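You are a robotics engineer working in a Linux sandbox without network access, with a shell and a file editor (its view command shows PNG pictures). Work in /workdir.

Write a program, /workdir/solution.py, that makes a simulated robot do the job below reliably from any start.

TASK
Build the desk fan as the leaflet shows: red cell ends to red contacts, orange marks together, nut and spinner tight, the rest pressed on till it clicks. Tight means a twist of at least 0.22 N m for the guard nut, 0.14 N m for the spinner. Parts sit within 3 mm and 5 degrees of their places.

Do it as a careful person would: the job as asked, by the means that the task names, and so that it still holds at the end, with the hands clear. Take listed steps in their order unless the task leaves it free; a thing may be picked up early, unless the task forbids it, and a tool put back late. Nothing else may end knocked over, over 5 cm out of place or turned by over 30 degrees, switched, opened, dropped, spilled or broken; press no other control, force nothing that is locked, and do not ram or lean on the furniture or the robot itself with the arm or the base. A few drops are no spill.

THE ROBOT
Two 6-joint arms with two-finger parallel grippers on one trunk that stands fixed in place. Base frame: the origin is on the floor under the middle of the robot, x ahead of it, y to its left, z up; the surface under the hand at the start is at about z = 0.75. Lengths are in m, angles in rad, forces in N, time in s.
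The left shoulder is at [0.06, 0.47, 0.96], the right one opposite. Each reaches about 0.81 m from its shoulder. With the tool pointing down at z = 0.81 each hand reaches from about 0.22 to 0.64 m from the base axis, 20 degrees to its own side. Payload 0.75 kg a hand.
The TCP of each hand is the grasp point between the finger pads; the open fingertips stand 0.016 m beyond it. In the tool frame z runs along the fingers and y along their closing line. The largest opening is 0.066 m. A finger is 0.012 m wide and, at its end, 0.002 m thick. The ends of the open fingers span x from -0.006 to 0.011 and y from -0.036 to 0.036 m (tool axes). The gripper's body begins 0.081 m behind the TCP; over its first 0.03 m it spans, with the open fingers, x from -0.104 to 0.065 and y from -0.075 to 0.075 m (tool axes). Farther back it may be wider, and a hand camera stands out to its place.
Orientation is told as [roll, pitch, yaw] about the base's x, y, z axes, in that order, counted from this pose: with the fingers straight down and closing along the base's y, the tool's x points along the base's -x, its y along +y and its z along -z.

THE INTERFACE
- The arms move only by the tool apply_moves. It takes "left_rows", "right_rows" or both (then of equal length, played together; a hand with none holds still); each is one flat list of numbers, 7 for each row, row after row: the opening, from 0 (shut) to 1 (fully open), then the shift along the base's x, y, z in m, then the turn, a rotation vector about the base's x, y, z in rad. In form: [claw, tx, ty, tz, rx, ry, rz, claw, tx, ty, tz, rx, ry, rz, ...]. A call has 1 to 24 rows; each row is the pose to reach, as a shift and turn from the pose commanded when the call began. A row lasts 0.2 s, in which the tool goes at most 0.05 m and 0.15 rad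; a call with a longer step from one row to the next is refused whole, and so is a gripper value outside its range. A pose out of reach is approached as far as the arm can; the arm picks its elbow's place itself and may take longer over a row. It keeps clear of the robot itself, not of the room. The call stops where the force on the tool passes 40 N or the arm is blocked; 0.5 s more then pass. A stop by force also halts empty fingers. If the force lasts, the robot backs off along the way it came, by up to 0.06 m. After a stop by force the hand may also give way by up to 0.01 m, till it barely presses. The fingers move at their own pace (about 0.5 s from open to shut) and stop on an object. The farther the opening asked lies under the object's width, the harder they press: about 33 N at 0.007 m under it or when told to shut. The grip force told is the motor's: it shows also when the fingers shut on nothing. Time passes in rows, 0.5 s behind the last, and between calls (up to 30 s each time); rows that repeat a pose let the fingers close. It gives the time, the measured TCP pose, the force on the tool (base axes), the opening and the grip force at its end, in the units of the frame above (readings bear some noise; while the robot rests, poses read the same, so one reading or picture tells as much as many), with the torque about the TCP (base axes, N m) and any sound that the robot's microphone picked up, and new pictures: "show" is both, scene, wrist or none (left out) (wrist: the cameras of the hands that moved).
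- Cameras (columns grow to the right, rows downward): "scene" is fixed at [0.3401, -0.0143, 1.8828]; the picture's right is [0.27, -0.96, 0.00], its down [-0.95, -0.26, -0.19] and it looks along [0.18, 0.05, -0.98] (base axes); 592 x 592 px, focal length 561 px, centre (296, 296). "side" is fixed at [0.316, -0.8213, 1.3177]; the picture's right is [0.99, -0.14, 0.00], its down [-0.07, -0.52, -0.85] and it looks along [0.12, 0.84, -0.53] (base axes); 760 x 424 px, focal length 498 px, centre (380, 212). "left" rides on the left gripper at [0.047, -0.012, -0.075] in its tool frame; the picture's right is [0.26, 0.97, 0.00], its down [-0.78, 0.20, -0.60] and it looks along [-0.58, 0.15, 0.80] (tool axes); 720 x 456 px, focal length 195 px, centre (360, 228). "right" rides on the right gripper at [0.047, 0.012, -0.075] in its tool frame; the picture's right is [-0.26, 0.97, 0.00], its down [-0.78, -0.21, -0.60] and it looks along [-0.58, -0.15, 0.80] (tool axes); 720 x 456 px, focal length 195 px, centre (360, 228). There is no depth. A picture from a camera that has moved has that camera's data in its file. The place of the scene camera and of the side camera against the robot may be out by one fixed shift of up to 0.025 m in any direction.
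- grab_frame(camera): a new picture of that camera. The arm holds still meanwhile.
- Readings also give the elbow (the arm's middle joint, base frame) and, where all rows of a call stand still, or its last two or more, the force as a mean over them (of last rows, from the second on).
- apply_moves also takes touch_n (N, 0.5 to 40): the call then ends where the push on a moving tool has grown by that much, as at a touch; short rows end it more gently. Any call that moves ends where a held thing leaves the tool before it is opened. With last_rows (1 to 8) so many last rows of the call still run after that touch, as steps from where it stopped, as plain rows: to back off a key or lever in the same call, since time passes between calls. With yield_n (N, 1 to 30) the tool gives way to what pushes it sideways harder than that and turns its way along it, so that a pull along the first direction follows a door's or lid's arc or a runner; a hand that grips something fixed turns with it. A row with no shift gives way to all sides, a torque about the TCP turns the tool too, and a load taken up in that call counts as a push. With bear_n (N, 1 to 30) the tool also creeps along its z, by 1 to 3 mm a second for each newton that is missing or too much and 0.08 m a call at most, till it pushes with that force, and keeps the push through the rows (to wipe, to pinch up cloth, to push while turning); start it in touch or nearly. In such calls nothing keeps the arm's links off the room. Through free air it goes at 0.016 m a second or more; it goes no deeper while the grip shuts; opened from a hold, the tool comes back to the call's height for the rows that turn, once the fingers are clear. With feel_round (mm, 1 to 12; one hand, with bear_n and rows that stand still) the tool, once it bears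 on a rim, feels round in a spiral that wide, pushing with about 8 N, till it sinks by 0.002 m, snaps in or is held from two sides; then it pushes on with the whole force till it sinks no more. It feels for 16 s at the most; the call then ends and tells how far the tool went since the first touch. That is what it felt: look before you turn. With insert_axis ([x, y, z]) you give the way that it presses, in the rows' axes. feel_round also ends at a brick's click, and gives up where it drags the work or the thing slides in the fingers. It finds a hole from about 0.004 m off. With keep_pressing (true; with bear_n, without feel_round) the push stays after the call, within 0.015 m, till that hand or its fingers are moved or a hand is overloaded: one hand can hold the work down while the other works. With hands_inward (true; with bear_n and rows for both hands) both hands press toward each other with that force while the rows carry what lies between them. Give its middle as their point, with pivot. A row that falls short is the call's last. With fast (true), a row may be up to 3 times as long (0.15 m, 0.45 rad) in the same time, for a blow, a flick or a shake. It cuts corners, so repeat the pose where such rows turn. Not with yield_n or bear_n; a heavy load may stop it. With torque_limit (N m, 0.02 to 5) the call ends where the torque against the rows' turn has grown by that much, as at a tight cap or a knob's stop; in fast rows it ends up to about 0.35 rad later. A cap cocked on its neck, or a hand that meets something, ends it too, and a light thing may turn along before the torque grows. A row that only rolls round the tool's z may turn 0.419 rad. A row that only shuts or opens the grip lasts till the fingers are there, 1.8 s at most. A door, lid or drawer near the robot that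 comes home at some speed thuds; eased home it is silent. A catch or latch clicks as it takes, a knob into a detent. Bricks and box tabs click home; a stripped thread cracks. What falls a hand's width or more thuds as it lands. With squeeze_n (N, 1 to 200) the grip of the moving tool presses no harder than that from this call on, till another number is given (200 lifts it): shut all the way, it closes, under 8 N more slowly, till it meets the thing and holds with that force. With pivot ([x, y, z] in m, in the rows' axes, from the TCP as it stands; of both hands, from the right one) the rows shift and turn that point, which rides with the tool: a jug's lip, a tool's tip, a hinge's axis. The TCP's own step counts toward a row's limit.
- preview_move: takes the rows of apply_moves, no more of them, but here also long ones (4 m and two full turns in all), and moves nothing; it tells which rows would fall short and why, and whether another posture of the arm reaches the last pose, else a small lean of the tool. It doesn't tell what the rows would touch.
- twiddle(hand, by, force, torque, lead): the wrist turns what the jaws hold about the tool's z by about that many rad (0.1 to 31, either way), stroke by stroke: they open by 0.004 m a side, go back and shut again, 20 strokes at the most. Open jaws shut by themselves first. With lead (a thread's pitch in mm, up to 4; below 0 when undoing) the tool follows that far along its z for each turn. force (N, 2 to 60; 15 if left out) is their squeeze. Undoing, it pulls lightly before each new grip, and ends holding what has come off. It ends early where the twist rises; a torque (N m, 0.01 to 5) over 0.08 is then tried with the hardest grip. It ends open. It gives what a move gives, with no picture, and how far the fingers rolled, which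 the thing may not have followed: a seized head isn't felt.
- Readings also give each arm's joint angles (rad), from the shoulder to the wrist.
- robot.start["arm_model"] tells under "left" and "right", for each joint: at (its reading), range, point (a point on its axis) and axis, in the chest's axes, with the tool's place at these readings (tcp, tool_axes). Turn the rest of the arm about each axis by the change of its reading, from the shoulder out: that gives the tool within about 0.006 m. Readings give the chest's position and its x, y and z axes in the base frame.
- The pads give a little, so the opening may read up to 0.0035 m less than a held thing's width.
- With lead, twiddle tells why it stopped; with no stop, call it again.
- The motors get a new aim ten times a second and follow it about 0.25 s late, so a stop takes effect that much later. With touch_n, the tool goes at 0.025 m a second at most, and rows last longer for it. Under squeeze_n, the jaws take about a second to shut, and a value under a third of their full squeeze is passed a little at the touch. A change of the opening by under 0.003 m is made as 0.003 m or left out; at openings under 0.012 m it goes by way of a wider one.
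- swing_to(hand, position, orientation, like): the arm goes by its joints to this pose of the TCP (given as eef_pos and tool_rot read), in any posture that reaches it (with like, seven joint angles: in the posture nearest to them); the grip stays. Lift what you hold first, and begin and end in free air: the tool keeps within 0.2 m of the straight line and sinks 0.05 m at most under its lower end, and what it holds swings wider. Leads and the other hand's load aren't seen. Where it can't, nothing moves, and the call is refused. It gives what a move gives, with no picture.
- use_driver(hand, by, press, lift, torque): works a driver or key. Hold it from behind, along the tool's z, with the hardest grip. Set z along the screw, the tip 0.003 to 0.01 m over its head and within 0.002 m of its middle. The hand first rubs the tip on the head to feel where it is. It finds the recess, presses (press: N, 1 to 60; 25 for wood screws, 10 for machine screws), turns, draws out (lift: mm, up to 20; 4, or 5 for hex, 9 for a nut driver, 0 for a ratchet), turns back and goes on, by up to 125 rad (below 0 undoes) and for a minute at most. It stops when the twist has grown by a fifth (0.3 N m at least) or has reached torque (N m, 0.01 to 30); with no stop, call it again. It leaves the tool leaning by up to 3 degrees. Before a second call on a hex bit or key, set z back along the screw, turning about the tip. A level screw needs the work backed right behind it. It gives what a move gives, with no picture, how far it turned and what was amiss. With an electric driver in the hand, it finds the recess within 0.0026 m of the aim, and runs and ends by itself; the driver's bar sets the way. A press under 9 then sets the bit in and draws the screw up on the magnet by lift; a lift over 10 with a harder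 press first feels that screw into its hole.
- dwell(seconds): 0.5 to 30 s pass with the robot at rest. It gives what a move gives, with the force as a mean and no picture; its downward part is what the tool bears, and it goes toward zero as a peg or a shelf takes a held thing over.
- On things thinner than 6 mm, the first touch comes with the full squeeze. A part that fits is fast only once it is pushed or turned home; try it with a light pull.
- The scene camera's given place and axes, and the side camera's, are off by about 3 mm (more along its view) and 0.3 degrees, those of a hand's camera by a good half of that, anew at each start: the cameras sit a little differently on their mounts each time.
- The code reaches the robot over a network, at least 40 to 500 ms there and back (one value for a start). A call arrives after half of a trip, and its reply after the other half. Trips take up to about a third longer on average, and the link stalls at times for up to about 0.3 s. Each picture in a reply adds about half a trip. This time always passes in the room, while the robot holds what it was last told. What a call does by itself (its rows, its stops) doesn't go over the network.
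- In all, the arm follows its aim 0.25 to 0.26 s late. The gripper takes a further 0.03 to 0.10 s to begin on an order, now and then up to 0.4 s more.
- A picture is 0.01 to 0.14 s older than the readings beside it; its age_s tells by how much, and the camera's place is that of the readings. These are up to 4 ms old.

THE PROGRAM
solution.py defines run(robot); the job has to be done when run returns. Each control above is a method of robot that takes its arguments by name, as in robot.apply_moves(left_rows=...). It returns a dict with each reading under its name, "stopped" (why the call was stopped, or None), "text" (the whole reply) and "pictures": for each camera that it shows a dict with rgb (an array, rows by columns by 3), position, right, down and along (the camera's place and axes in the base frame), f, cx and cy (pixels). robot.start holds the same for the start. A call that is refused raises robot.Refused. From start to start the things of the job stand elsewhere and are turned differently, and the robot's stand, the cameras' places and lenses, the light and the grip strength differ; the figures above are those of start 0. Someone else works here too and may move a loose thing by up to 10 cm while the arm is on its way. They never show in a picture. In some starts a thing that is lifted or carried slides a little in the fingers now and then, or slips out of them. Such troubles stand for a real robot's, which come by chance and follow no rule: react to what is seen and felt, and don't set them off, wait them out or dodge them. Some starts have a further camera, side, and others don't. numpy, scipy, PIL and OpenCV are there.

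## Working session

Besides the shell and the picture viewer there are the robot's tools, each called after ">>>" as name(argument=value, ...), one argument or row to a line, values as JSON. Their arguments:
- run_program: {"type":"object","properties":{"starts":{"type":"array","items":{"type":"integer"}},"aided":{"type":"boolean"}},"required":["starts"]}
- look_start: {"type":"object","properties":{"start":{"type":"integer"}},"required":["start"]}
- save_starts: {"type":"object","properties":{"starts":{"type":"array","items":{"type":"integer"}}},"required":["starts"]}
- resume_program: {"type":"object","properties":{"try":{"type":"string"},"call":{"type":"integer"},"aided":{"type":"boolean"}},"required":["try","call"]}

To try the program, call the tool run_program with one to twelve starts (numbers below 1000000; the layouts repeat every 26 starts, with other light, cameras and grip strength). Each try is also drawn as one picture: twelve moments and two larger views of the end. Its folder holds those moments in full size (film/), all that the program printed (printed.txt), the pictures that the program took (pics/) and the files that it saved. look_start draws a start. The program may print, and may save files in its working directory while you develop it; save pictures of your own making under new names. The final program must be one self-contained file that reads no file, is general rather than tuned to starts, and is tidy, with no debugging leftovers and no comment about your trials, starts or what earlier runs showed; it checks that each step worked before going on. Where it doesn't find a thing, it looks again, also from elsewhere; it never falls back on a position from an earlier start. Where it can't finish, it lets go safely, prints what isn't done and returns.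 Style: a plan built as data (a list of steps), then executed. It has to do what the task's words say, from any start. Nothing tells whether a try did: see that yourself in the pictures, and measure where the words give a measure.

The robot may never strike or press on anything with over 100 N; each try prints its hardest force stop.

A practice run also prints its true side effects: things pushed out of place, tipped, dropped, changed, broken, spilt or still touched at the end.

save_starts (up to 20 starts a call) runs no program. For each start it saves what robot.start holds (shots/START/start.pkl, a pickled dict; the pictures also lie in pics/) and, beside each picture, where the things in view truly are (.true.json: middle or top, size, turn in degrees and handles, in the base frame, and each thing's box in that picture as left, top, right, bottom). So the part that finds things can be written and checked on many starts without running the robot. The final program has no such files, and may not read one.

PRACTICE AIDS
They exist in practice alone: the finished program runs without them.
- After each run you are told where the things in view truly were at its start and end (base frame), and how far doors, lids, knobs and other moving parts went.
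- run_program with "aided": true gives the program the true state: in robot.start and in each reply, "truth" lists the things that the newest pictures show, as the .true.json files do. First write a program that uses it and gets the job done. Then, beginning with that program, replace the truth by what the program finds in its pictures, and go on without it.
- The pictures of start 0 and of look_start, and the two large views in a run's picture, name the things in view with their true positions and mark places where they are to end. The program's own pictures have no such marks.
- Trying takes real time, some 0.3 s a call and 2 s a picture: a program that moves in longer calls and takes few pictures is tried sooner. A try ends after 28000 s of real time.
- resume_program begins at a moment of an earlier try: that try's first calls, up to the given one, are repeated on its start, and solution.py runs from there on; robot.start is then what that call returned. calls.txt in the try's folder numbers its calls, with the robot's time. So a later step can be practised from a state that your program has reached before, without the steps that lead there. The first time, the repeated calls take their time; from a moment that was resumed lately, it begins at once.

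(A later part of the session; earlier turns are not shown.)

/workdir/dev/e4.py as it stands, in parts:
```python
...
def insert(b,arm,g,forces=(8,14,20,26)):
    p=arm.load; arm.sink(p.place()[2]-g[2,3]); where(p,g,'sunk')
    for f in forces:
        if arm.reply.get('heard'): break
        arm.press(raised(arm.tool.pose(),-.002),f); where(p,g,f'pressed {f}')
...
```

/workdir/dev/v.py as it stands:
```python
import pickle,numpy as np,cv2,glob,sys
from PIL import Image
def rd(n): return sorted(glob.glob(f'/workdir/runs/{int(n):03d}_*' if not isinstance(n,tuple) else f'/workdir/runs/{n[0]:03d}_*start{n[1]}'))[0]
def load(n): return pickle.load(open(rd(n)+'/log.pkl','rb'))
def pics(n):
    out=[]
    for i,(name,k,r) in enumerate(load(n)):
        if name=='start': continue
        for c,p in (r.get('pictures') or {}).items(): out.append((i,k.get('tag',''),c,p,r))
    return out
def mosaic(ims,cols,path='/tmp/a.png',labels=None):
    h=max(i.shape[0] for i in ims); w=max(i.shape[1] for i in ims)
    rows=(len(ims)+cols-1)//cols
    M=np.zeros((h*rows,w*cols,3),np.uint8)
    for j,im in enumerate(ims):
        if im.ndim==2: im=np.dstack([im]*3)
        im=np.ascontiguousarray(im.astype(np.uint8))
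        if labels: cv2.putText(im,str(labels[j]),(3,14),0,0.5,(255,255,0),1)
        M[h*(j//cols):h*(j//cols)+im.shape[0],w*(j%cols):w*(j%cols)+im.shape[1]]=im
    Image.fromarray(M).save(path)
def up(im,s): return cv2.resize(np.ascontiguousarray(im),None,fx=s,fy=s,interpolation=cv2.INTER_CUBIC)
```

>>> run_program(
  starts=[165,170,175,176,177,178,179,180,181,182,183,184],
  aided=true,
)

```text
start 165: the program ran to its end; ended at 1057 s after 707 calls; force stops 0; side effects: none; picture: runs/051_start165/film.png
truly, at the start (base frame, m): desk fan base middle [0.514, 0.0, 0.763], turned -90.0 degrees; deep guard middle [0.648, 0.176, 0.772], turned -88.0 degrees; propeller middle [0.572, -0.428, 0.761], turned 117.0 degrees; battery cell middle [0.321, 0.018, 0.759], turned 111.0 degrees; battery cell middle [0.366, 0.257, 0.759], turned -1.0 degrees; base lid middle [0.589, 0.387, 0.763], turned 7.0 degrees; speed wheel middle [0.52, 0.116, 0.759], turned 155.0 degrees; column middle [0.304, 0.172, 0.793], turned 81.0 degrees; motor pod middle [0.288, -0.112, 0.8], turned -124.0 degrees; guard nut middle [0.418, -0.311, 0.758], turned -28.0 degrees; spinner middle [0.488, -0.131, 0.758], turned 1.0 degrees; domed guard middle [0.604, -0.167, 0.771], turned -94.0 degrees; hub cap middle [0.56, 0.532, 0.759], turned 149.0 degrees; cell rest middle [0.463, 0.14, 0.754], turned -90.0 degrees; cell rest middle [0.463, 0.245, 0.754], turned -90.0 degrees
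truly, at the end (base frame, m): desk fan base middle [0.305, -0.021, 0.763], turned -179.0 degrees; deep guard middle [0.305, -0.022, 0.895], turned -108.0 degrees; propeller middle [0.304, -0.025, 0.907], turned 177.0 degrees; battery cell middle [0.304, 0.016, 0.764], turned -180.0 degrees; battery cell middle [0.305, -0.06, 0.764], turned -179.0 degrees; base lid middle [0.305, -0.021, 0.783], turned -178.0 degrees; speed wheel middle [0.259, -0.024, 0.79], turned 102.0 degrees; column middle [0.305, -0.022, 0.798], turned 43.0 degrees; motor pod middle [0.305, -0.022, 0.88], turned -145.0 degrees; guard nut middle [0.305, -0.022, 0.884], turned -10.0 degrees; spinner middle [0.305, -0.022, 0.928], turned 4.0 degrees; domed guard middle [0.305, -0.022, 0.933], turned -56.0 degrees; hub cap middle [0.305, -0.022, 0.956], turned -23.0 degrees
base: the base sits badly in the fingers
guard nut: the guard nut slipped in the right hand
hub cap: the hub cap slipped in the left hand
The fan is built.
calls 707 sim 1056.9 wall 1790 cpu 60

start 170: the program ran to its end; ended at 812 s after 331 calls; force stops 0; side effects: none; picture: runs/051_start170/film.png
truly, at the start (base frame, m): desk fan base middle [0.443, -0.045, 0.763], turned 180.0 degrees; deep guard middle [0.548, 0.12, 0.772], turned -88.0 degrees; propeller middle [0.526, -0.462, 0.761], turned -82.0 degrees; battery cell middle [0.317, 0.111, 0.759], turned -9.0 degrees; battery cell middle [0.426, 0.296, 0.759], turned 62.0 degrees; base lid middle [0.627, 0.338, 0.763], turned -6.0 degrees; speed wheel middle [0.392, 0.37, 0.759], turned -155.0 degrees; column middle [0.596, 0.003, 0.793], turned 101.0 degrees; motor pod middle [0.289, -0.071, 0.8], turned -27.0 degrees; guard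 nut middle [0.571, -0.101, 0.758], turned 57.0 degrees; spinner middle [0.374, -0.179, 0.758], turned -54.0 degrees; domed guard middle [0.546, -0.24, 0.771], turned -92.0 degrees; hub cap middle [0.488, 0.434, 0.759], turned -157.0 degrees; cell rest middle [0.413, 0.195, 0.754], turned -90.0 degrees; cell rest middle [0.413, 0.09, 0.754], turned -90.0 degrees
truly, at the end (base frame, m): desk fan base middle [0.299, -0.033, 0.763], turned -80.0 degrees; deep guard middle [0.548, 0.12, 0.772], turned -88.0 degrees; propeller middle [0.526, -0.462, 0.761], turned -82.0 degrees; battery cell middle [0.263, -0.04, 0.764], turned -80.0 degrees; battery cell middle [0.316, 0.002, 0.775], turned -66.0 degrees; base lid middle [0.627, 0.338, 0.763], turned -6.0 degrees; speed wheel middle [0.392, 0.37, 0.759], turned -155.0 degrees; column middle [0.596, 0.003, 0.793], turned 101.0 degrees; motor pod middle [0.332, -0.283, 0.8], turned -50.0 degrees; guard nut middle [0.571, -0.101, 0.758], turned 57.0 degrees; spinner middle [0.374, -0.179, 0.758], turned -54.0 degrees; domed guard middle [0.546, -0.24, 0.771], turned -92.0 degrees; hub cap middle [0.488, 0.434, 0.759], turned -157.0 degrees; cell rest middle [0.413, 0.195, 0.754], turned -90.0 degrees
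second cell: the second cell does not go on
second cell: the second cell slipped in the left hand
second cell: the second cell is not on its place
second cell: the second cell is not on its place
second cell: the second cell is not on its place
second cell: the second cell is not on its place
second cell: the second cell is not on its place
second cell: the second cell is not on its place
Not done: second cell, lid, speed wheel, column, motor pod, deep guard, guard nut, propeller, spinner, domed guard, hub cap
calls 331 sim 811.4 wall 1185 cpu 182

start 175: the program ran to its end; ended at 1138 s after 668 calls; force stops 1, the hardest at 40 N; side effects: none; picture: runs/051_start175/film.png
truly, at the start (base frame, m): desk fan base middle [0.343, 0.048, 0.763], turned -71.0 degrees; deep guard middle [0.622, 0.261, 0.772], turned -92.0 degrees; propeller middle [0.756, -0.305, 0.761], turned -134.0 degrees; battery cell middle [0.655, 0.109, 0.759], turned 140.0 degrees; battery cell middle [0.382, 0.3, 0.759], turned -175.0 degrees; base lid middle [0.522, 0.524, 0.763], turned -16.0 degrees; speed wheel middle [0.3, 0.387, 0.759], turned 133.0 degrees; column middle [0.44, -0.19, 0.793], turned 177.0 degrees; motor pod middle [0.613, -0.164, 0.8], turned 113.0 degrees; guard nut middle [0.523, -0.247, 0.758], turned -169.0 degrees; spinner middle [0.315, -0.103, 0.758], turned -19.0 degrees; domed guard middle [0.561, -0.016, 0.771], turned -6.0 degrees; hub cap middle [0.485, 0.115, 0.759], turned 171.0 degrees; cell rest middle [0.463, 0.24, 0.754], turned -90.0 degrees; cell rest middle [0.463, 0.345, 0.754], turned -90.0 degrees
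truly, at the end (base frame, m): desk fan base middle [0.301, -0.023, 0.763], turned 22.0 degrees; deep guard middle [0.3, -0.021, 0.895], turned -178.0 degrees; propeller middle [0.302, -0.022, 0.907], turned -93.0 degrees; battery cell middle [0.314, -0.057, 0.764], turned 22.0 degrees; battery cell middle [0.286, 0.013, 0.764], turned 23.0 degrees; base lid middle [0.301, -0.023, 0.783], turned 18.0 degrees; speed wheel middle [0.344, -0.008, 0.79], turned 83.0 degrees; column middle [0.3, -0.022, 0.798], turned -178.0 degrees; motor pod middle [0.3, -0.022, 0.88], turned 111.0 degrees; guard nut middle [0.3, -0.022, 0.884], turned 178.0 degrees; spinner middle [0.3, -0.022, 0.928], turned 7.0 degrees; domed guard middle [0.3, -0.021, 0.933], turned -26.0 degrees; hub cap middle [0.3, -0.021, 0.956], turned 151.0 degrees
motor pod: the motor pod slipped in the right hand
domed guard: the domed guard slipped in the right hand
hub cap: the hub cap slipped in the left hand
The fan is built.
calls 668 sim 1138.0 wall 1855 cpu 58

start 176: the program ran to its end; ended at 885 s after 600 calls; force stops 0; side effects: none; picture: runs/051_start176/film.png
truly, at the start (base frame, m): desk fan base middle [0.506, -0.053, 0.763], turned -90.0 degrees; deep guard middle [0.627, 0.132, 0.772], turned -99.0 degrees; propeller middle [0.612, -0.506, 0.761], turned -50.0 degrees; battery cell middle [0.318, -0.159, 0.759], turned 138.0 degrees; battery cell middle [0.311, 0.285, 0.759], turned 138.0 degrees; base lid middle [0.543, 0.35, 0.763], turned -12.0 degrees; speed wheel middle [0.325, 0.183, 0.759], turned -160.0 degrees; column middle [0.445, -0.29, 0.793], turned -130.0 degrees; motor pod middle [0.685, -0.337, 0.8], turned -101.0 degrees; guard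 nut middle [0.296, -0.366, 0.758], turned -145.0 degrees; spinner middle [0.43, -0.396, 0.758], turned -125.0 degrees; domed guard middle [0.598, -0.215, 0.771], turned -90.0 degrees; hub cap middle [0.415, 0.274, 0.759], turned 156.0 degrees; cell rest middle [0.463, 0.09, 0.754], turned -90.0 degrees; cell rest middle [0.463, 0.195, 0.754], turned -90.0 degrees; desk fan leaflet middle [0.842, -0.113, 0.883], turned -90.0 degrees
truly, at the end (base frame, m): desk fan base middle [0.304, -0.05, 0.763], turned -17.0 degrees; deep guard middle [0.304, -0.049, 0.895], turned -137.0 degrees; propeller middle [0.305, -0.047, 0.907], turned -12.0 degrees; battery cell middle [0.293, -0.085, 0.764], turned -17.0 degrees; battery cell middle [0.315, -0.013, 0.764], turned -17.0 degrees; base lid middle [0.304, -0.05, 0.783], turned -18.0 degrees; speed wheel middle [0.348, -0.063, 0.79], turned 143.0 degrees; column middle [0.304, -0.049, 0.798], turned -130.0 degrees; motor pod middle [0.304, -0.049, 0.88], turned -91.0 degrees; guard nut middle [0.304, -0.049, 0.884], turned -153.0 degrees; spinner middle [0.304, -0.049, 0.928], turned -81.0 degrees; domed guard middle [0.304, -0.049, 0.933], turned -60.0 degrees; hub cap middle [0.304, -0.049, 0.956], turned 158.0 degrees
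spinner: the spinner slipped in the right hand
The fan is built.
calls 600 sim 884.5 wall 1565 cpu 42

start 177: the program ran to its end; ended at 916 s after 635 calls; force stops 0; side effects: none; picture: runs/051_start177/film.png
truly, at the start (base frame, m): desk fan base middle [0.528, 0.001, 0.763], turned -88.0 degrees; deep guard middle [0.582, 0.189, 0.772], turned -100.0 degrees; propeller middle [0.63, -0.396, 0.761], turned 103.0 degrees; battery cell middle [0.31, 0.141, 0.759], turned 105.0 degrees; battery cell middle [0.374, -0.024, 0.759], turned 124.0 degrees; base lid middle [0.729, 0.4, 0.763], turned -10.0 degrees; speed wheel middle [0.35, 0.236, 0.759], turned 23.0 degrees; column middle [0.39, -0.176, 0.793], turned 69.0 degrees; motor pod middle [0.288, -0.373, 0.8], turned -65.0 degrees; guard nut middle [0.499, -0.27, 0.758], turned -172.0 degrees; spinner middle [0.434, -0.387, 0.758], turned 180.0 degrees; domed guard middle [0.622, -0.17, 0.771], turned -87.0 degrees; hub cap middle [0.503, 0.354, 0.759], turned -59.0 degrees; cell rest middle [0.463, 0.14, 0.754], turned -90.0 degrees; cell rest middle [0.463, 0.245, 0.754], turned -90.0 degrees
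truly, at the end (base frame, m): desk fan base middle [0.302, -0.03, 0.763], turned -180.0 degrees; deep guard middle [0.302, -0.031, 0.895], turned -130.0 degrees; propeller middle [0.3, -0.033, 0.907], turned 152.0 degrees; battery cell middle [0.302, 0.007, 0.764], turned -180.0 degrees; battery cell middle [0.302, -0.069, 0.764], turned -179.0 degrees; base lid middle [0.302, -0.03, 0.783], turned -179.0 degrees; speed wheel middle [0.256, -0.032, 0.79], turned -21.0 degrees; column middle [0.302, -0.031, 0.798], turned 71.0 degrees; motor pod middle [0.302, -0.031, 0.88], turned -48.0 degrees; guard nut middle [0.302, -0.031, 0.884], turned -175.0 degrees; spinner middle [0.302, -0.031, 0.928], turned -140.0 degrees; domed guard middle [0.302, -0.031, 0.933], turned -51.0 degrees; hub cap middle [0.302, -0.031, 0.956], turned -98.0 degrees
motor pod: the motor pod slipped in the right hand
The fan is built.
calls 635 sim 915.5 wall 1585 cpu 44

start 178: the program ran to its end; ended at 1054 s after 668 calls; force stops 0; side effects: none; picture: runs/051_start178/film.png
truly, at the start (base frame, m): desk fan base middle [0.58, -0.045, 0.763], turned -92.0 degrees; deep guard middle [0.664, 0.192, 0.772], turned 85.0 degrees; propeller middle [0.741, -0.377, 0.761], turned 2.0 degrees; battery cell middle [0.415, 0.018, 0.759], turned -140.0 degrees; battery cell middle [0.294, 0.173, 0.759], turned -162.0 degrees; base lid middle [0.666, 0.396, 0.763], turned -88.0 degrees; speed wheel middle [0.406, 0.107, 0.759], turned 83.0 degrees; column middle [0.735, -0.12, 0.793], turned 50.0 degrees; motor pod middle [0.425, -0.196, 0.8], turned -151.0 degrees; guard nut middle [0.544, -0.427, 0.758], turned -46.0 degrees; spinner middle [0.428, -0.478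, 0.758], turned -63.0 degrees; domed guard middle [0.556, -0.23, 0.771], turned 180.0 degrees; hub cap middle [0.493, 0.436, 0.759], turned 135.0 degrees; cell rest middle [0.513, 0.195, 0.754], turned -90.0 degrees; cell rest middle [0.513, 0.09, 0.754], turned -90.0 degrees
truly, at the end (base frame, m): desk fan base middle [0.296, -0.026, 0.763], turned 164.0 degrees; deep guard middle [0.295, -0.027, 0.895], turned 3.0 degrees; propeller middle [0.294, -0.026, 0.907], turned 51.0 degrees; battery cell middle [0.306, 0.009, 0.764], turned 164.0 degrees; battery cell middle [0.285, -0.064, 0.764], turned 163.0 degrees; base lid middle [0.296, -0.026, 0.783], turned 164.0 degrees; speed wheel middle [0.252, -0.014, 0.79], turned 21.0 degrees; column middle [0.296, -0.027, 0.798], turned 151.0 degrees; motor pod middle [0.296, -0.027, 0.88], turned -151.0 degrees; guard nut middle [0.296, -0.027, 0.884], turned -20.0 degrees; spinner middle [0.296, -0.027, 0.928], turned -11.0 degrees; domed guard middle [0.295, -0.027, 0.933], turned -150.0 degrees; hub cap middle [0.295, -0.027, 0.956], turned 36.0 degrees
first cell: the first cell slipped in the left hand
lid: the lid slipped in the left hand
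hub cap: the hub cap slipped in the left hand
The fan is built.
calls 668 sim 1054.1 wall 1734 cpu 50

start 179: the program ran to its end; ended at 1113 s after 694 calls; force stops 0; side effects: none; picture: runs/051_start179/film.png
truly, at the start (base frame, m): desk fan base middle [0.486, -0.058, 0.763], turned -93.0 degrees; deep guard middle [0.586, 0.122, 0.772], turned -90.0 degrees; propeller middle [0.629, -0.502, 0.761], turned -129.0 degrees; battery cell middle [0.497, 0.341, 0.759], turned -24.0 degrees; battery cell middle [0.304, 0.15, 0.759], turned 70.0 degrees; base lid middle [0.739, 0.32, 0.763], turned -34.0 degrees; speed wheel middle [0.392, 0.217, 0.759], turned 16.0 degrees; column middle [0.329, -0.01, 0.793], turned 87.0 degrees; motor pod middle [0.375, -0.471, 0.8], turned 172.0 degrees; guard nut middle [0.358, -0.142, 0.758], turned 92.0 degrees; spinner middle [0.452, -0.244, 0.758], turned -142.0 degrees; domed guard middle [0.582, -0.284, 0.771], turned 83.0 degrees; hub cap middle [0.361, 0.384, 0.759], turned 102.0 degrees; cell rest middle [0.463, 0.09, 0.754], turned -90.0 degrees; cell rest middle [0.463, 0.195, 0.754], turned -90.0 degrees
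truly, at the end (base frame, m): desk fan base middle [0.3, -0.054, 0.763], turned 151.0 degrees; deep guard middle [0.3, -0.056, 0.895], turned 153.0 degrees; propeller middle [0.302, -0.055, 0.907], turned -77.0 degrees; battery cell middle [0.281, -0.089, 0.764], turned 151.0 degrees; battery cell middle [0.318, -0.022, 0.764], turned 151.0 degrees; base lid middle [0.3, -0.054, 0.783], turned 153.0 degrees; speed wheel middle [0.258, -0.034, 0.79], turned -5.0 degrees; column middle [0.299, -0.056, 0.798], turned 30.0 degrees; motor pod middle [0.299, -0.056, 0.88], turned 173.0 degrees; guard nut middle [0.299, -0.056, 0.884], turned 36.0 degrees; spinner middle [0.299, -0.056, 0.928], turned -142.0 degrees; domed guard middle [0.3, -0.056, 0.933], turned 127.0 degrees; hub cap middle [0.3, -0.056, 0.956], turned -14.0 degrees
speed wheel: the speed wheel slipped in the left hand
motor pod: the motor pod slipped in the right hand
The fan is built.
calls 694 sim 1113.2 wall 1875 cpu 63

start 180: the program ran to its end; ended at 1119 s after 744 calls; force stops 3, the hardest at 60 N; side effects: none; picture: runs/051_start180/film.png
truly, at the start (base frame, m): desk fan base middle [0.464, -0.05, 0.763], turned -90.0 degrees; deep guard middle [0.545, 0.115, 0.772], turned -90.0 degrees; propeller middle [0.636, -0.406, 0.761], turned 97.0 degrees; battery cell middle [0.289, 0.067, 0.759], turned -170.0 degrees; battery cell middle [0.328, -0.128, 0.759], turned -40.0 degrees; base lid middle [0.554, 0.359, 0.763], turned 19.0 degrees; speed wheel middle [0.292, 0.344, 0.759], turned 29.0 degrees; column middle [0.424, -0.418, 0.793], turned -81.0 degrees; motor pod middle [0.378, -0.238, 0.8], turned 15.0 degrees; guard nut middle [0.479, -0.331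, 0.758], turned 93.0 degrees; spinner middle [0.471, -0.515, 0.758], turned 168.0 degrees; domed guard middle [0.597, -0.225, 0.771], turned -85.0 degrees; hub cap middle [0.478, 0.227, 0.759], turned 143.0 degrees; cell rest middle [0.413, 0.195, 0.754], turned -90.0 degrees; cell rest middle [0.413, 0.09, 0.754], turned -90.0 degrees
truly, at the end (base frame, m): desk fan base middle [0.3, -0.053, 0.763], turned 168.0 degrees; deep guard middle [0.3, -0.054, 0.895], turned 161.0 degrees; propeller middle [0.298, -0.056, 0.907], turned 137.0 degrees; battery cell middle [0.308, -0.017, 0.764], turned 168.0 degrees; battery cell middle [0.292, -0.092, 0.764], turned 169.0 degrees; base lid middle [0.3, -0.053, 0.783], turned 168.0 degrees; speed wheel middle [0.255, -0.045, 0.79], turned -1.0 degrees; column middle [0.3, -0.054, 0.798], turned -70.0 degrees; motor pod middle [0.3, -0.054, 0.88], turned -4.0 degrees; guard nut middle [0.3, -0.054, 0.884], turned 68.0 degrees; spinner middle [0.3, -0.054, 0.928], turned -155.0 degrees; domed guard middle [0.3, -0.054, 0.933], turned -47.0 degrees; hub cap middle [0.3, -0.054, 0.956], turned 104.0 degrees; cell rest middle [0.413, 0.195, 0.754], turned -90.0 degrees
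base: the base slipped in the right hand
lid: the lid slipped in the left hand
lid: the fingers missed the lid
lid: the lid is not where it was
lid: the lid is not where it was
speed wheel: the speed wheel slipped in the left hand
The fan is built.
calls 744 sim 1119.3 wall 1840 cpu 58

start 181: the program ran to its end; ended at 1311 s after 731 calls; force stops 1, the hardest at 40 N; side effects: none; picture: runs/051_start181/film.png
truly, at the start (base frame, m): desk fan base middle [0.517, 0.049, 0.763], turned -89.0 degrees; deep guard middle [0.579, 0.211, 0.772], turned -90.0 degrees; propeller middle [0.67, -0.354, 0.761], turned -30.0 degrees; battery cell middle [0.318, 0.218, 0.759], turned -15.0 degrees; battery cell middle [0.431, 0.427, 0.759], turned -32.0 degrees; base lid middle [0.593, 0.387, 0.763], turned -80.0 degrees; speed wheel middle [0.505, 0.528, 0.759], turned 129.0 degrees; column middle [0.363, 0.038, 0.793], turned 80.0 degrees; motor pod middle [0.352, 0.147, 0.8], turned 107.0 degrees; guard nut middle [0.38, -0.165, 0.758], turned -151.0 degrees; spinner middle [0.42, -0.31, 0.758], turned 174.0 degrees; domed guard middle [0.627, -0.151, 0.771], turned -100.0 degrees; hub cap middle [0.397, 0.337, 0.759], turned -53.0 degrees; cell rest middle [0.463, 0.295, 0.754], turned -90.0 degrees; cell rest middle [0.463, 0.19, 0.754], turned -90.0 degrees
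truly, at the end (base frame, m): desk fan base middle [0.3, -0.016, 0.763], turned -73.0 degrees; deep guard middle [0.302, -0.016, 0.895], turned -121.0 degrees; propeller middle [0.301, -0.013, 0.907], turned 16.0 degrees; battery cell middle [0.338, -0.004, 0.764], turned -74.0 degrees; battery cell middle [0.265, -0.027, 0.764], turned -73.0 degrees; base lid middle [0.3, -0.016, 0.783], turned -73.0 degrees; speed wheel middle [0.315, -0.06, 0.79], turned -2.0 degrees; column middle [0.301, -0.015, 0.798], turned 71.0 degrees; motor pod middle [0.301, -0.015, 0.88], turned 80.0 degrees; guard nut middle [0.301, -0.015, 0.884], turned -164.0 degrees; spinner middle [0.301, -0.015, 0.928], turned -162.0 degrees; domed guard middle [0.302, -0.016, 0.933], turned -72.0 degrees; hub cap middle [0.302, -0.016, 0.956], turned -89.0 degrees
base: the base is not where it was
second cell: the second cell slipped in the left hand
second cell: the second cell lies askew
speed wheel: the speed wheel slipped in the left hand
column: the column slipped in the left hand
The fan is built.
calls 731 sim 1310.6 wall 2109 cpu 134

start 182: the program ran to its end; ended at 1026 s after 674 calls; force stops 0; side effects: none; picture: runs/051_start182/film.png
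truly, at the start (base frame, m): desk fan base middle [0.564, 0.05, 0.763], turned -90.0 degrees; deep guard middle [0.651, 0.242, 0.772], turned -178.0 degrees; propeller middle [0.572, -0.34, 0.761], turned 130.0 degrees; battery cell middle [0.441, 0.104, 0.759], turned 8.0 degrees; battery cell middle [0.462, 0.491, 0.759], turned 132.0 degrees; base lid middle [0.722, 0.431, 0.763], turned -112.0 degrees; speed wheel middle [0.421, 0.296, 0.759], turned 41.0 degrees; column middle [0.459, -0.015, 0.793], turned 161.0 degrees; motor pod middle [0.467, -0.091, 0.8], turned -134.0 degrees; guard nut middle [0.381, -0.283, 0.758], turned 36.0 degrees; spinner middle [0.399, -0.211, 0.758], turned -51.0 degrees; domed guard middle [0.678, -0.115, 0.771], turned -88.0 degrees; hub cap middle [0.298, 0.277, 0.759], turned -157.0 degrees; cell rest middle [0.513, 0.19, 0.754], turned -90.0 degrees; cell rest middle [0.513, 0.295, 0.754], turned -90.0 degrees
truly, at the end (base frame, m): desk fan base middle [0.302, -0.029, 0.763], turned 161.0 degrees; deep guard middle [0.302, -0.03, 0.895], turned 164.0 degrees; propeller middle [0.301, -0.033, 0.907], turned 168.0 degrees; battery cell middle [0.314, 0.005, 0.764], turned 160.0 degrees; battery cell middle [0.289, -0.066, 0.764], turned 160.0 degrees; base lid middle [0.302, -0.029, 0.784], turned 162.0 degrees; speed wheel middle [0.258, -0.016, 0.791], turned -87.0 degrees; column middle [0.302, -0.03, 0.798], turned -39.0 degrees; motor pod middle [0.302, -0.03, 0.88], turned -129.0 degrees; guard nut middle [0.302, -0.03, 0.884], turned 35.0 degrees; spinner middle [0.302, -0.03, 0.928], turned -113.0 degrees; domed guard middle [0.302, -0.03, 0.933], turned -48.0 degrees; hub cap middle [0.302, -0.03, 0.956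], turned -110.0 degrees
column: the column slipped in the right hand
spinner: the spinner is not where it was
spinner: the spinner slipped in the right hand
The fan is built.
calls 674 sim 1025.6 wall 1724 cpu 73

start 183: the program ran to its end; ended at 1300 s after 609 calls; force stops 0; side effects: none; picture: runs/051_start183/film.png
truly, at the start (base frame, m): desk fan base middle [0.514, 0.0, 0.763], turned -90.0 degrees; deep guard middle [0.595, 0.165, 0.772], turned -90.0 degrees; propeller middle [0.504, -0.384, 0.761], turned -137.0 degrees; battery cell middle [0.331, 0.453, 0.759], turned -22.0 degrees; battery cell middle [0.567, 0.37, 0.759], turned -172.0 degrees; base lid middle [0.711, 0.365, 0.763], turned 158.0 degrees; speed wheel middle [0.271, 0.135, 0.759], turned -81.0 degrees; column middle [0.455, -0.134, 0.793], turned -145.0 degrees; motor pod middle [0.307, -0.257, 0.8], turned -8.0 degrees; guard nut middle [0.432, -0.237, 0.758], turned -151.0 degrees; spinner middle [0.348, -0.006, 0.758], turned -160.0 degrees; domed guard middle [0.583, -0.184, 0.771], turned -104.0 degrees; hub cap middle [0.57, 0.289, 0.759], turned -153.0 degrees; cell rest middle [0.463, 0.245, 0.754], turned -90.0 degrees; cell rest middle [0.463, 0.14, 0.754], turned -90.0 degrees
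truly, at the end (base frame, m): desk fan base middle [0.301, -0.017, 0.763], turned -162.0 degrees; deep guard middle [0.472, 0.216, 0.778], turned -25.0 degrees; propeller middle [0.504, -0.384, 0.761], turned -137.0 degrees; battery cell middle [0.313, -0.054, 0.764], turned -162.0 degrees; battery cell middle [0.29, 0.018, 0.764], turned -163.0 degrees; base lid middle [0.301, -0.017, 0.784], turned -162.0 degrees; speed wheel middle [0.258, -0.032, 0.791], turned -94.0 degrees; column middle [0.301, -0.018, 0.798], turned -126.0 degrees; motor pod middle [0.301, -0.018, 0.88], turned 10.0 degrees; guard nut middle [0.432, -0.237, 0.758], turned -151.0 degrees; spinner middle [0.368, 0.144, 0.758], turned -140.0 degrees; domed guard middle [0.583, -0.184, 0.771], turned -104.0 degrees; hub cap middle [0.608, 0.296, 0.759], turned -145.0 degrees
first cell: the first cell slipped in the left hand
deep guard: the deep guard sits badly in the fingers
deep guard: the deep guard is not on its place
deep guard: the deep guard is not on its place
deep guard: the deep guard is not on its place
deep guard: the deep guard is not on its place
deep guard: the deep guard is not on its place
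deep guard: the deep guard is not on its place
deep guard: the deep guard is not on its place
Not done: deep guard, guard nut, propeller, spinner, domed guard, hub cap
calls 609 sim 1299.6 wall 1791 cpu 59

start 184: the program ran to its end; ended at 1240 s after 698 calls; force stops 0; side effects: none; picture: runs/051_start184/film.png
truly, at the start (base frame, m): desk fan base middle [0.493, -0.052, 0.763], turned -90.0 degrees; deep guard middle [0.605, 0.138, 0.772], turned -56.0 degrees; propeller middle [0.486, -0.469, 0.761], turned -160.0 degrees; battery cell middle [0.441, -0.182, 0.759], turned 135.0 degrees; battery cell middle [0.343, 0.151, 0.759], turned 78.0 degrees; base lid middle [0.668, 0.338, 0.763], turned -175.0 degrees; speed wheel middle [0.406, 0.392, 0.759], turned -95.0 degrees; column middle [0.488, -0.272, 0.793], turned 24.0 degrees; motor pod middle [0.33, -0.183, 0.8], turned 52.0 degrees; guard nut middle [0.318, -0.305, 0.758], turned 127.0 degrees; spinner middle [0.369, -0.001, 0.758], turned 158.0 degrees; domed guard middle [0.612, -0.224, 0.771], turned -92.0 degrees; hub cap middle [0.409, 0.155, 0.759], turned -16.0 degrees; cell rest middle [0.463, 0.195, 0.754], turned -90.0 degrees; cell rest middle [0.463, 0.09, 0.754], turned -90.0 degrees
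truly, at the end (base frame, m): desk fan base middle [0.307, -0.052, 0.763], turned 5.0 degrees; deep guard middle [0.307, -0.051, 0.895], turned -156.0 degrees; propeller middle [0.309, -0.052, 0.907], turned -129.0 degrees; battery cell middle [0.31, -0.088, 0.764], turned 6.0 degrees; battery cell middle [0.304, -0.013, 0.764], turned 5.0 degrees; base lid middle [0.307, -0.052, 0.783], turned 5.0 degrees; speed wheel middle [0.353, -0.046, 0.79], turned -96.0 degrees; column middle [0.307, -0.05, 0.798], turned 12.0 degrees; motor pod middle [0.307, -0.05, 0.88], turned 24.0 degrees; guard nut middle [0.307, -0.05, 0.884], turned 99.0 degrees; spinner middle [0.307, -0.05, 0.928], turned 146.0 degrees; domed guard middle [0.307, -0.051, 0.933], turned -54.0 degrees; hub cap middle [0.307, -0.051, 0.956], turned -17.0 degrees
speed wheel: the speed wheel slipped in the left hand
deep guard: the deep guard sits badly in the fingers
The fan is built.
calls 698 sim 1239.8 wall 1990 cpu 45
```

```bash
cd /workdir && dev/S 051_start175 | grep -E "== lid" | tr '|' '\n'; dev/S 051_start170 | grep -E "== second" | tr '|' '\n' | head -22; dev/S 051_start183 | grep -E "== deep" | tr '|' '\n' | head -12;  dev/S 051_start180 | grep -E "== lid" | tr '|' '\n'
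```

```text
134 == lid t=236
135 take lid l 0.6 47/0/0/12 > 55/0/0/-115
149 hover err [-0.6 0.5 -0.1] [(0, 41)]
151 hover err [0. 0.4 -0.] [(0, 41)]
160 laid [1. 1. 0.9]
167 inspect lid [0.1 -0.2 0.6] err [-0. 0. -0.2] ['snap']
106 == second cell t=185
107 take cell2 l 3.5 41/0/-7/-86 > 57/8/3/20
121 hover err [0.1 -1. -1.] [(1, -80)]
127 refit cell2 0.67 133 [0. 0.4 0.8 -6.4 -1.2 -0.7] vs truth [8.5 7.1 -0.1]
129 refit base 0.33 409 [1.7 0.8 12. 2.4 -4.7 -1.4] vs truth [8.7 8.3 12.1]
129 TROUBLE the second cell does not go on
140 adopt cell2 0.81 [314. 151.7 759.] tilt 90 [8. 7.7 0.] [(0, -61)]
140 overview missing ['cell2'] -> []
142 adopt cell2 1.04 [314.3 151.7 759.] tilt 90 [8.3 7.7 0.] [(0, -61)]
142 take cell2 l 6.2 41/8/1/9 > 57/8/3/20
153 DROP second cell [340.5 25. 805.9]
154 TROUBLE the second cell slipped in the left hand
158 overview missing ['cell2'] -> ['cell2']
159 overview missing ['cell2'] -> ['cell2']
177 tamp
180 refit cell2 0.26 123 [-6. -3.8 8.7 3.9 0.8 15.] vs truth [22.5 -23.8 -2.1]
180 TROUBLE the second cell is not on its place
186 overview missing ['cell2'] -> ['cell2']
187 overview missing ['cell2'] -> ['cell2']
205 tamp
210 refit cell2 0.09 119 [0. -0.1 0.1 0. -0. -0.] vs truth [28.8 -20. -10.7]
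210 TROUBLE the second cell is not on its place
286 == deep guard t=473
287 take deep l 0.1 45/0/0/-3 > 50/0/0/-25
301 DROP deep guard [480. 267.5 976.1]
304 refit deep 0.06 212 [-0. 0. 0. 0. -0. -0.] vs truth [-224.3 -196.7 213.9]
304 TROUBLE the deep guard sits badly in the fingers
307 adopt deep 0.73 [470.4 229.2 750.] tilt 0 [-1.6 13.2 6.] [(7, -25)]
307 adopt cap 1.06 [603.7 307.1 768.] tilt 180 [-4.3 11.1 18.] [(0, -145)]
307 overview missing ['deep'] -> []
313 adopt deep 0.72 [470.5 229.1 750.] tilt 0 [-1.5 13.1 6.] [(7, -25)]
313 overview missing ['deep'] -> []
318 adopt deep 0.65 [474. 230.7 750.] tilt 0 [2. 14.7 6.] [(7, -25)]
330 adopt deep 0.68 [475.2 238.6 750.] tilt 0 [3.2 22.6 6.] [(7, -25)]
179 == lid t=279
180 take lid l 0.4 50/0/0/-70 > 53/0/0/38
194 DROP lid [343. 73.7 823.3]
195 TROUBLE the lid slipped in the left hand
199 adopt lid 0.78 [325.9 85.2 750.] tilt 0 [2.9 22.3 9.] []
199 overview missing ['lid'] -> []
202 adopt lid 0.67 [322.2 74.7 750.] tilt 0 [-0.8 11.8 9.] [(15, -137)]
202 take lid l 1.7 48/0/0/-61 > 53/0/0/-62
204 refit lid 0.29 230 [-0.4 -0.1 -0. 0. -0. -2.6] vs truth [-1.2 11.7 9.]
217 TROUBLE the fingers missed the lid
223 take lid l 3.4 47/0/0/122 > 53/0/0/118
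226 TROUBLE the lid is not where it was
232 adopt lid 0.78 [327.2 89.1 750.] tilt 0 [3.1 22.1 8.] []
232 overview missing ['lid'] -> []
235 adopt lid 0.66 [323.9 78.8 750.] tilt 0 [-0.2 11.8 8.] [(15, -133)]
235 take lid r 3.1 61/8/-2/-14 > 53/8/-1/-6
239 refit lid 0.2 207 [0. -0. 0. -0. 0. 0.] vs truth [-0.2 11.8 8.]
239 TROUBLE the lid is not where it was
245 adopt lid 0.78 [327.2 89.1 750.] tilt 0 [3.1 22.1 8.] []
245 overview missing ['lid'] -> []
248 adopt lid 0.65 [323.3 79.2 750.] tilt 0 [-0.8 12.3 8.] [(15, -133)]
248 take lid l 3.2 47/5/7/55 > 53/4/7/59
259 refit lid 0.77 240 [-1.8 -4.1 16.2 -14.3 3.7 -4.5] vs truth [-1.4 9.3 26.5]
261 hover err [0.6 -1.1 2.] [(2, -142)]
263 hover err [0.2 -0.9 0.6] [(1, -142)]
271 laid [0.3 0.8 0.2]
278 inspect lid [0.9 -0.5 0.2] err [0. 0.9 -0.5] ['snap']
```

```bash
cd /workdir && dev/R 051_start175 149 167 | grep -v "tool moved" | cut -c1-190; dev/R 051_start170 121 129 | cut -c1-170; python - <<'E'
import sys,cv2; sys.path.insert(0,'dev')
from v import mosaic
L=[(175,149),(175,167),(170,121),(170,127),(170,180),(183,318)]
ims=[cv2.imread(f'runs/051_start{s}/v{n:04d}.jpg')[...,::-1][330:850,440:1000] for s,n in L]
mosaic(ims,3,labels=[str(x) for x in L])
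E
```

```text
 # refit lid 0.77 239 [0. 0. -0. 0. 0.1 -0. ] vs truth [-1.4 -9.2 -0. ]
 # refit base 0.87 77 [-0.5 0.2 -0. 0. -0. -0.5] vs truth [-0.7 -9.7 0.1]
 @ 149 hover err [-0.6 0.5 -0.1] [(0,41.0)]
 # look 149 base:87 lid:77 column:71 deep:72 cap:69
150 l=(8,[0,41.9,44.7,17.1,-1.5,-1.4,-0.5]) -> p=[304.2,-12.7,824.4] F=[10.4,-21.7,-5.7] Mz=0.1 w=40.2 g=32.4 
 # refit lid 0.77 239 [-0. 0. -0. -0. -0.1 -0. ] vs truth [-0.7 -9.3 0.1]
 @ 151 refit base None 33 [0. 0. 0. 0. 0. 0.] vs truth [-0.7 -9.7 0.1]
 @ 151 hover err [0. 0.4 -0. ] [(0,41.0)]
 # look 151 base:38 lid:77 deep:75 cap:79
152 swing_to -> p=[304.1,-18.4,825] F=[-6.4,14.9,1.5] Mz=0.04 w=40.2 g=32.9 
153 swing_to -> p=[303.9,-16.6,816.1] F=[0.7,-1.9,3.8] Mz=-0.02 w=40.2 g=32.8 
154 swing_to -> p=[303.3,-14.5,808] F=[1.7,-3.2,4.1] Mz=-0.04 w=40.2 g=32.9 
155 swing_to -> p=[304.4,-18.1,825.6] F=[1.1,-0.1,-7] Mz=0.02 w=40.2 g=32.4 
156 swing_to -> p=[304,-16.3,816.6] F=[-0.9,0.4,3.1] Mz=-0.01 w=39.9 g=31.9 
157 swing_to -> p=[303.9,-13.4,807.8] F=[1.3,-2.5,3.5] Mz=-0.02 w=39.6 g=31.4 
 # settled [0.6 0.2 0.4 -0.1 -0. -0.1]
158 swing_to -> p=[303.3,-14.4,801.8] F=[0.4,-0.6,9.3] Mz=-0.04 w=39.6 g=31.0 
159 swing_to -> p=[303.4,-14.7,801.6] F=[0.8,-1.3,15.4] Mz=-0.04 w=39.6 g=31.2 
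 # refit lid 0.68 238 [0.4 0.5 -3. 0.2 -0.3 0.9] vs truth [-1. -9.4 0.1]
 @ 160 laid [1. 1. 0.9]
 # look 160 base:44 lid:68 deep:68 cap:70
161 l=(6,[0,-4.6,7.2,-11,2,0.8,-0.2]) -> p=[303.3,-14.2,800.6] F=[0.2,0.5,18.5] Mz=-0.01 w=39.6 g=31.1 {'heard': 'snap'}
162 l=(6,[0,-1.3,2.5,-6.6,0.6,0.3,0]) -> p=[303.4,-14.2,800.5] F=[-0.4,0.6,24.8] Mz=-0.01 w=39.6 g=31.9 
163 l=(3,[0,7,-14,36,-3.9,-1.9,0.1]) -> p=[303.3,-13.8,800.8] F=[-4,8.1,-3] Mz=-0.05 w=39.6 g=31.5 
164 l=(1,[56,0,0,0,0,0,0]) -> p=[302.9,-14.1,800.8] F=[2.9,-4.6,0.5] Mz=-0.01 w=55.8 g=0.1 
165 l=(3,[56,-0.4,-1.8,47.1,-0.8,-0.2,-0.5]) -> p=[302.4,-13.9,837.1] F=[0.4,-0.5,-6.9] Mz=-0.01 w=55.8 g=0.0 
166 l=(1,[66,0,0,0,0,0,0]) -> p=[302.4,-14,837.8] F=[2.6,-5.1,-6.6] Mz=-0.03 w=65.7 g=0.0 
 # refit lid 0.88 243 [-0. -0. 0. 0. -0. -0.] vs truth [-0.8 -9.5 -0.1]
 @ 167 inspect lid [0.1 -0.2 0.6] err [-0. 0. -0.2] ['snap']
 # look 167 base:55 lid:88 deep:71 cap:79
 # tool moved [0. -1. -0.1 -0.1 -0.1 0.1]
 # refit cell2 0.75 128 [0.1 -0.2 -0.3 -0.3 -0.1 0.1] vs truth [8.1 6.5 -0.8]
 # refit base 0.77 458 [-0.1 -0.2 0. -0. 0. 0.1] vs truth [7.9 7.4 0.1]
 @ 121 hover err [0.1 -1. -1. ] [(1,-80.0)]
 # look 121 base:84 cell1:61 cell2:75 column:59 deep:82 prop:54 spinner:72
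122 swing_to -> p=[348.6,-23.1,813.2] F=[-9.9,16.2,2.5] Mz=-0.01 w=16.8 g=33.1 
123 swing_to -> p=[343.3,-23.3,804.1] F=[1.6,-3.5,3.6] Mz=0.0 w=16.8 g=32.5 
124 swing_to -> p=[339.6,-22.3,794.9] F=[0.5,-1,4.1] Mz=-0.03 w=16.8 g=32.9 
 # settled [0.3 -0.1 -0.1 -0.2 -0.1 -0.3]
125 swing_to -> p=[339.8,-22.1,781.8] F=[0.6,0.4,13.3] Mz=-0.03 w=16.8 g=32.5 
126 swing_to -> p=[340.1,-22.5,781.6] F=[-3.1,6.1,19] Mz=-0.03 w=16.8 g=33.7 
 # tool moved [-0.2 -0.7 0.3 -0.1 -0. -0.1]
 @ 127 refit cell2 0.67 133 [0. 0.4 0.8 -6.4 -1.2 -0.7] vs truth [8.5 7.1 -0.1]
 # look 127 base:77 cell1:47 cell2:67 column:69 prop:51 spinner:68
128 l=(3,[0,5.2,-6.2,54.4,-2.1,-1.5,-0.1]) -> p=[338.4,-23.3,800.4] F=[0.9,-0.2,-8.4] Mz=0.06 w=16.8 g=32.8 
 # tool moved [-0. -1.2 0.9 -0.1 0. -0. ]
 # refit base 0.75 415 [0.2 -0.2 0.1 -0.1 0.1 0.1] vs truth [7.2 7.2 0.2]
 @ 129 refit base 0.33 409 [1.7 0.8 12. 2.4 -4.7 -1.4] vs truth [8.7 8.3 12.1]
 @ 129 TROUBLE the second cell does not go on
 # look 129 base:75 cell1:51 cell2:73 column:64 pod:49 prop:59 spinner:74
```

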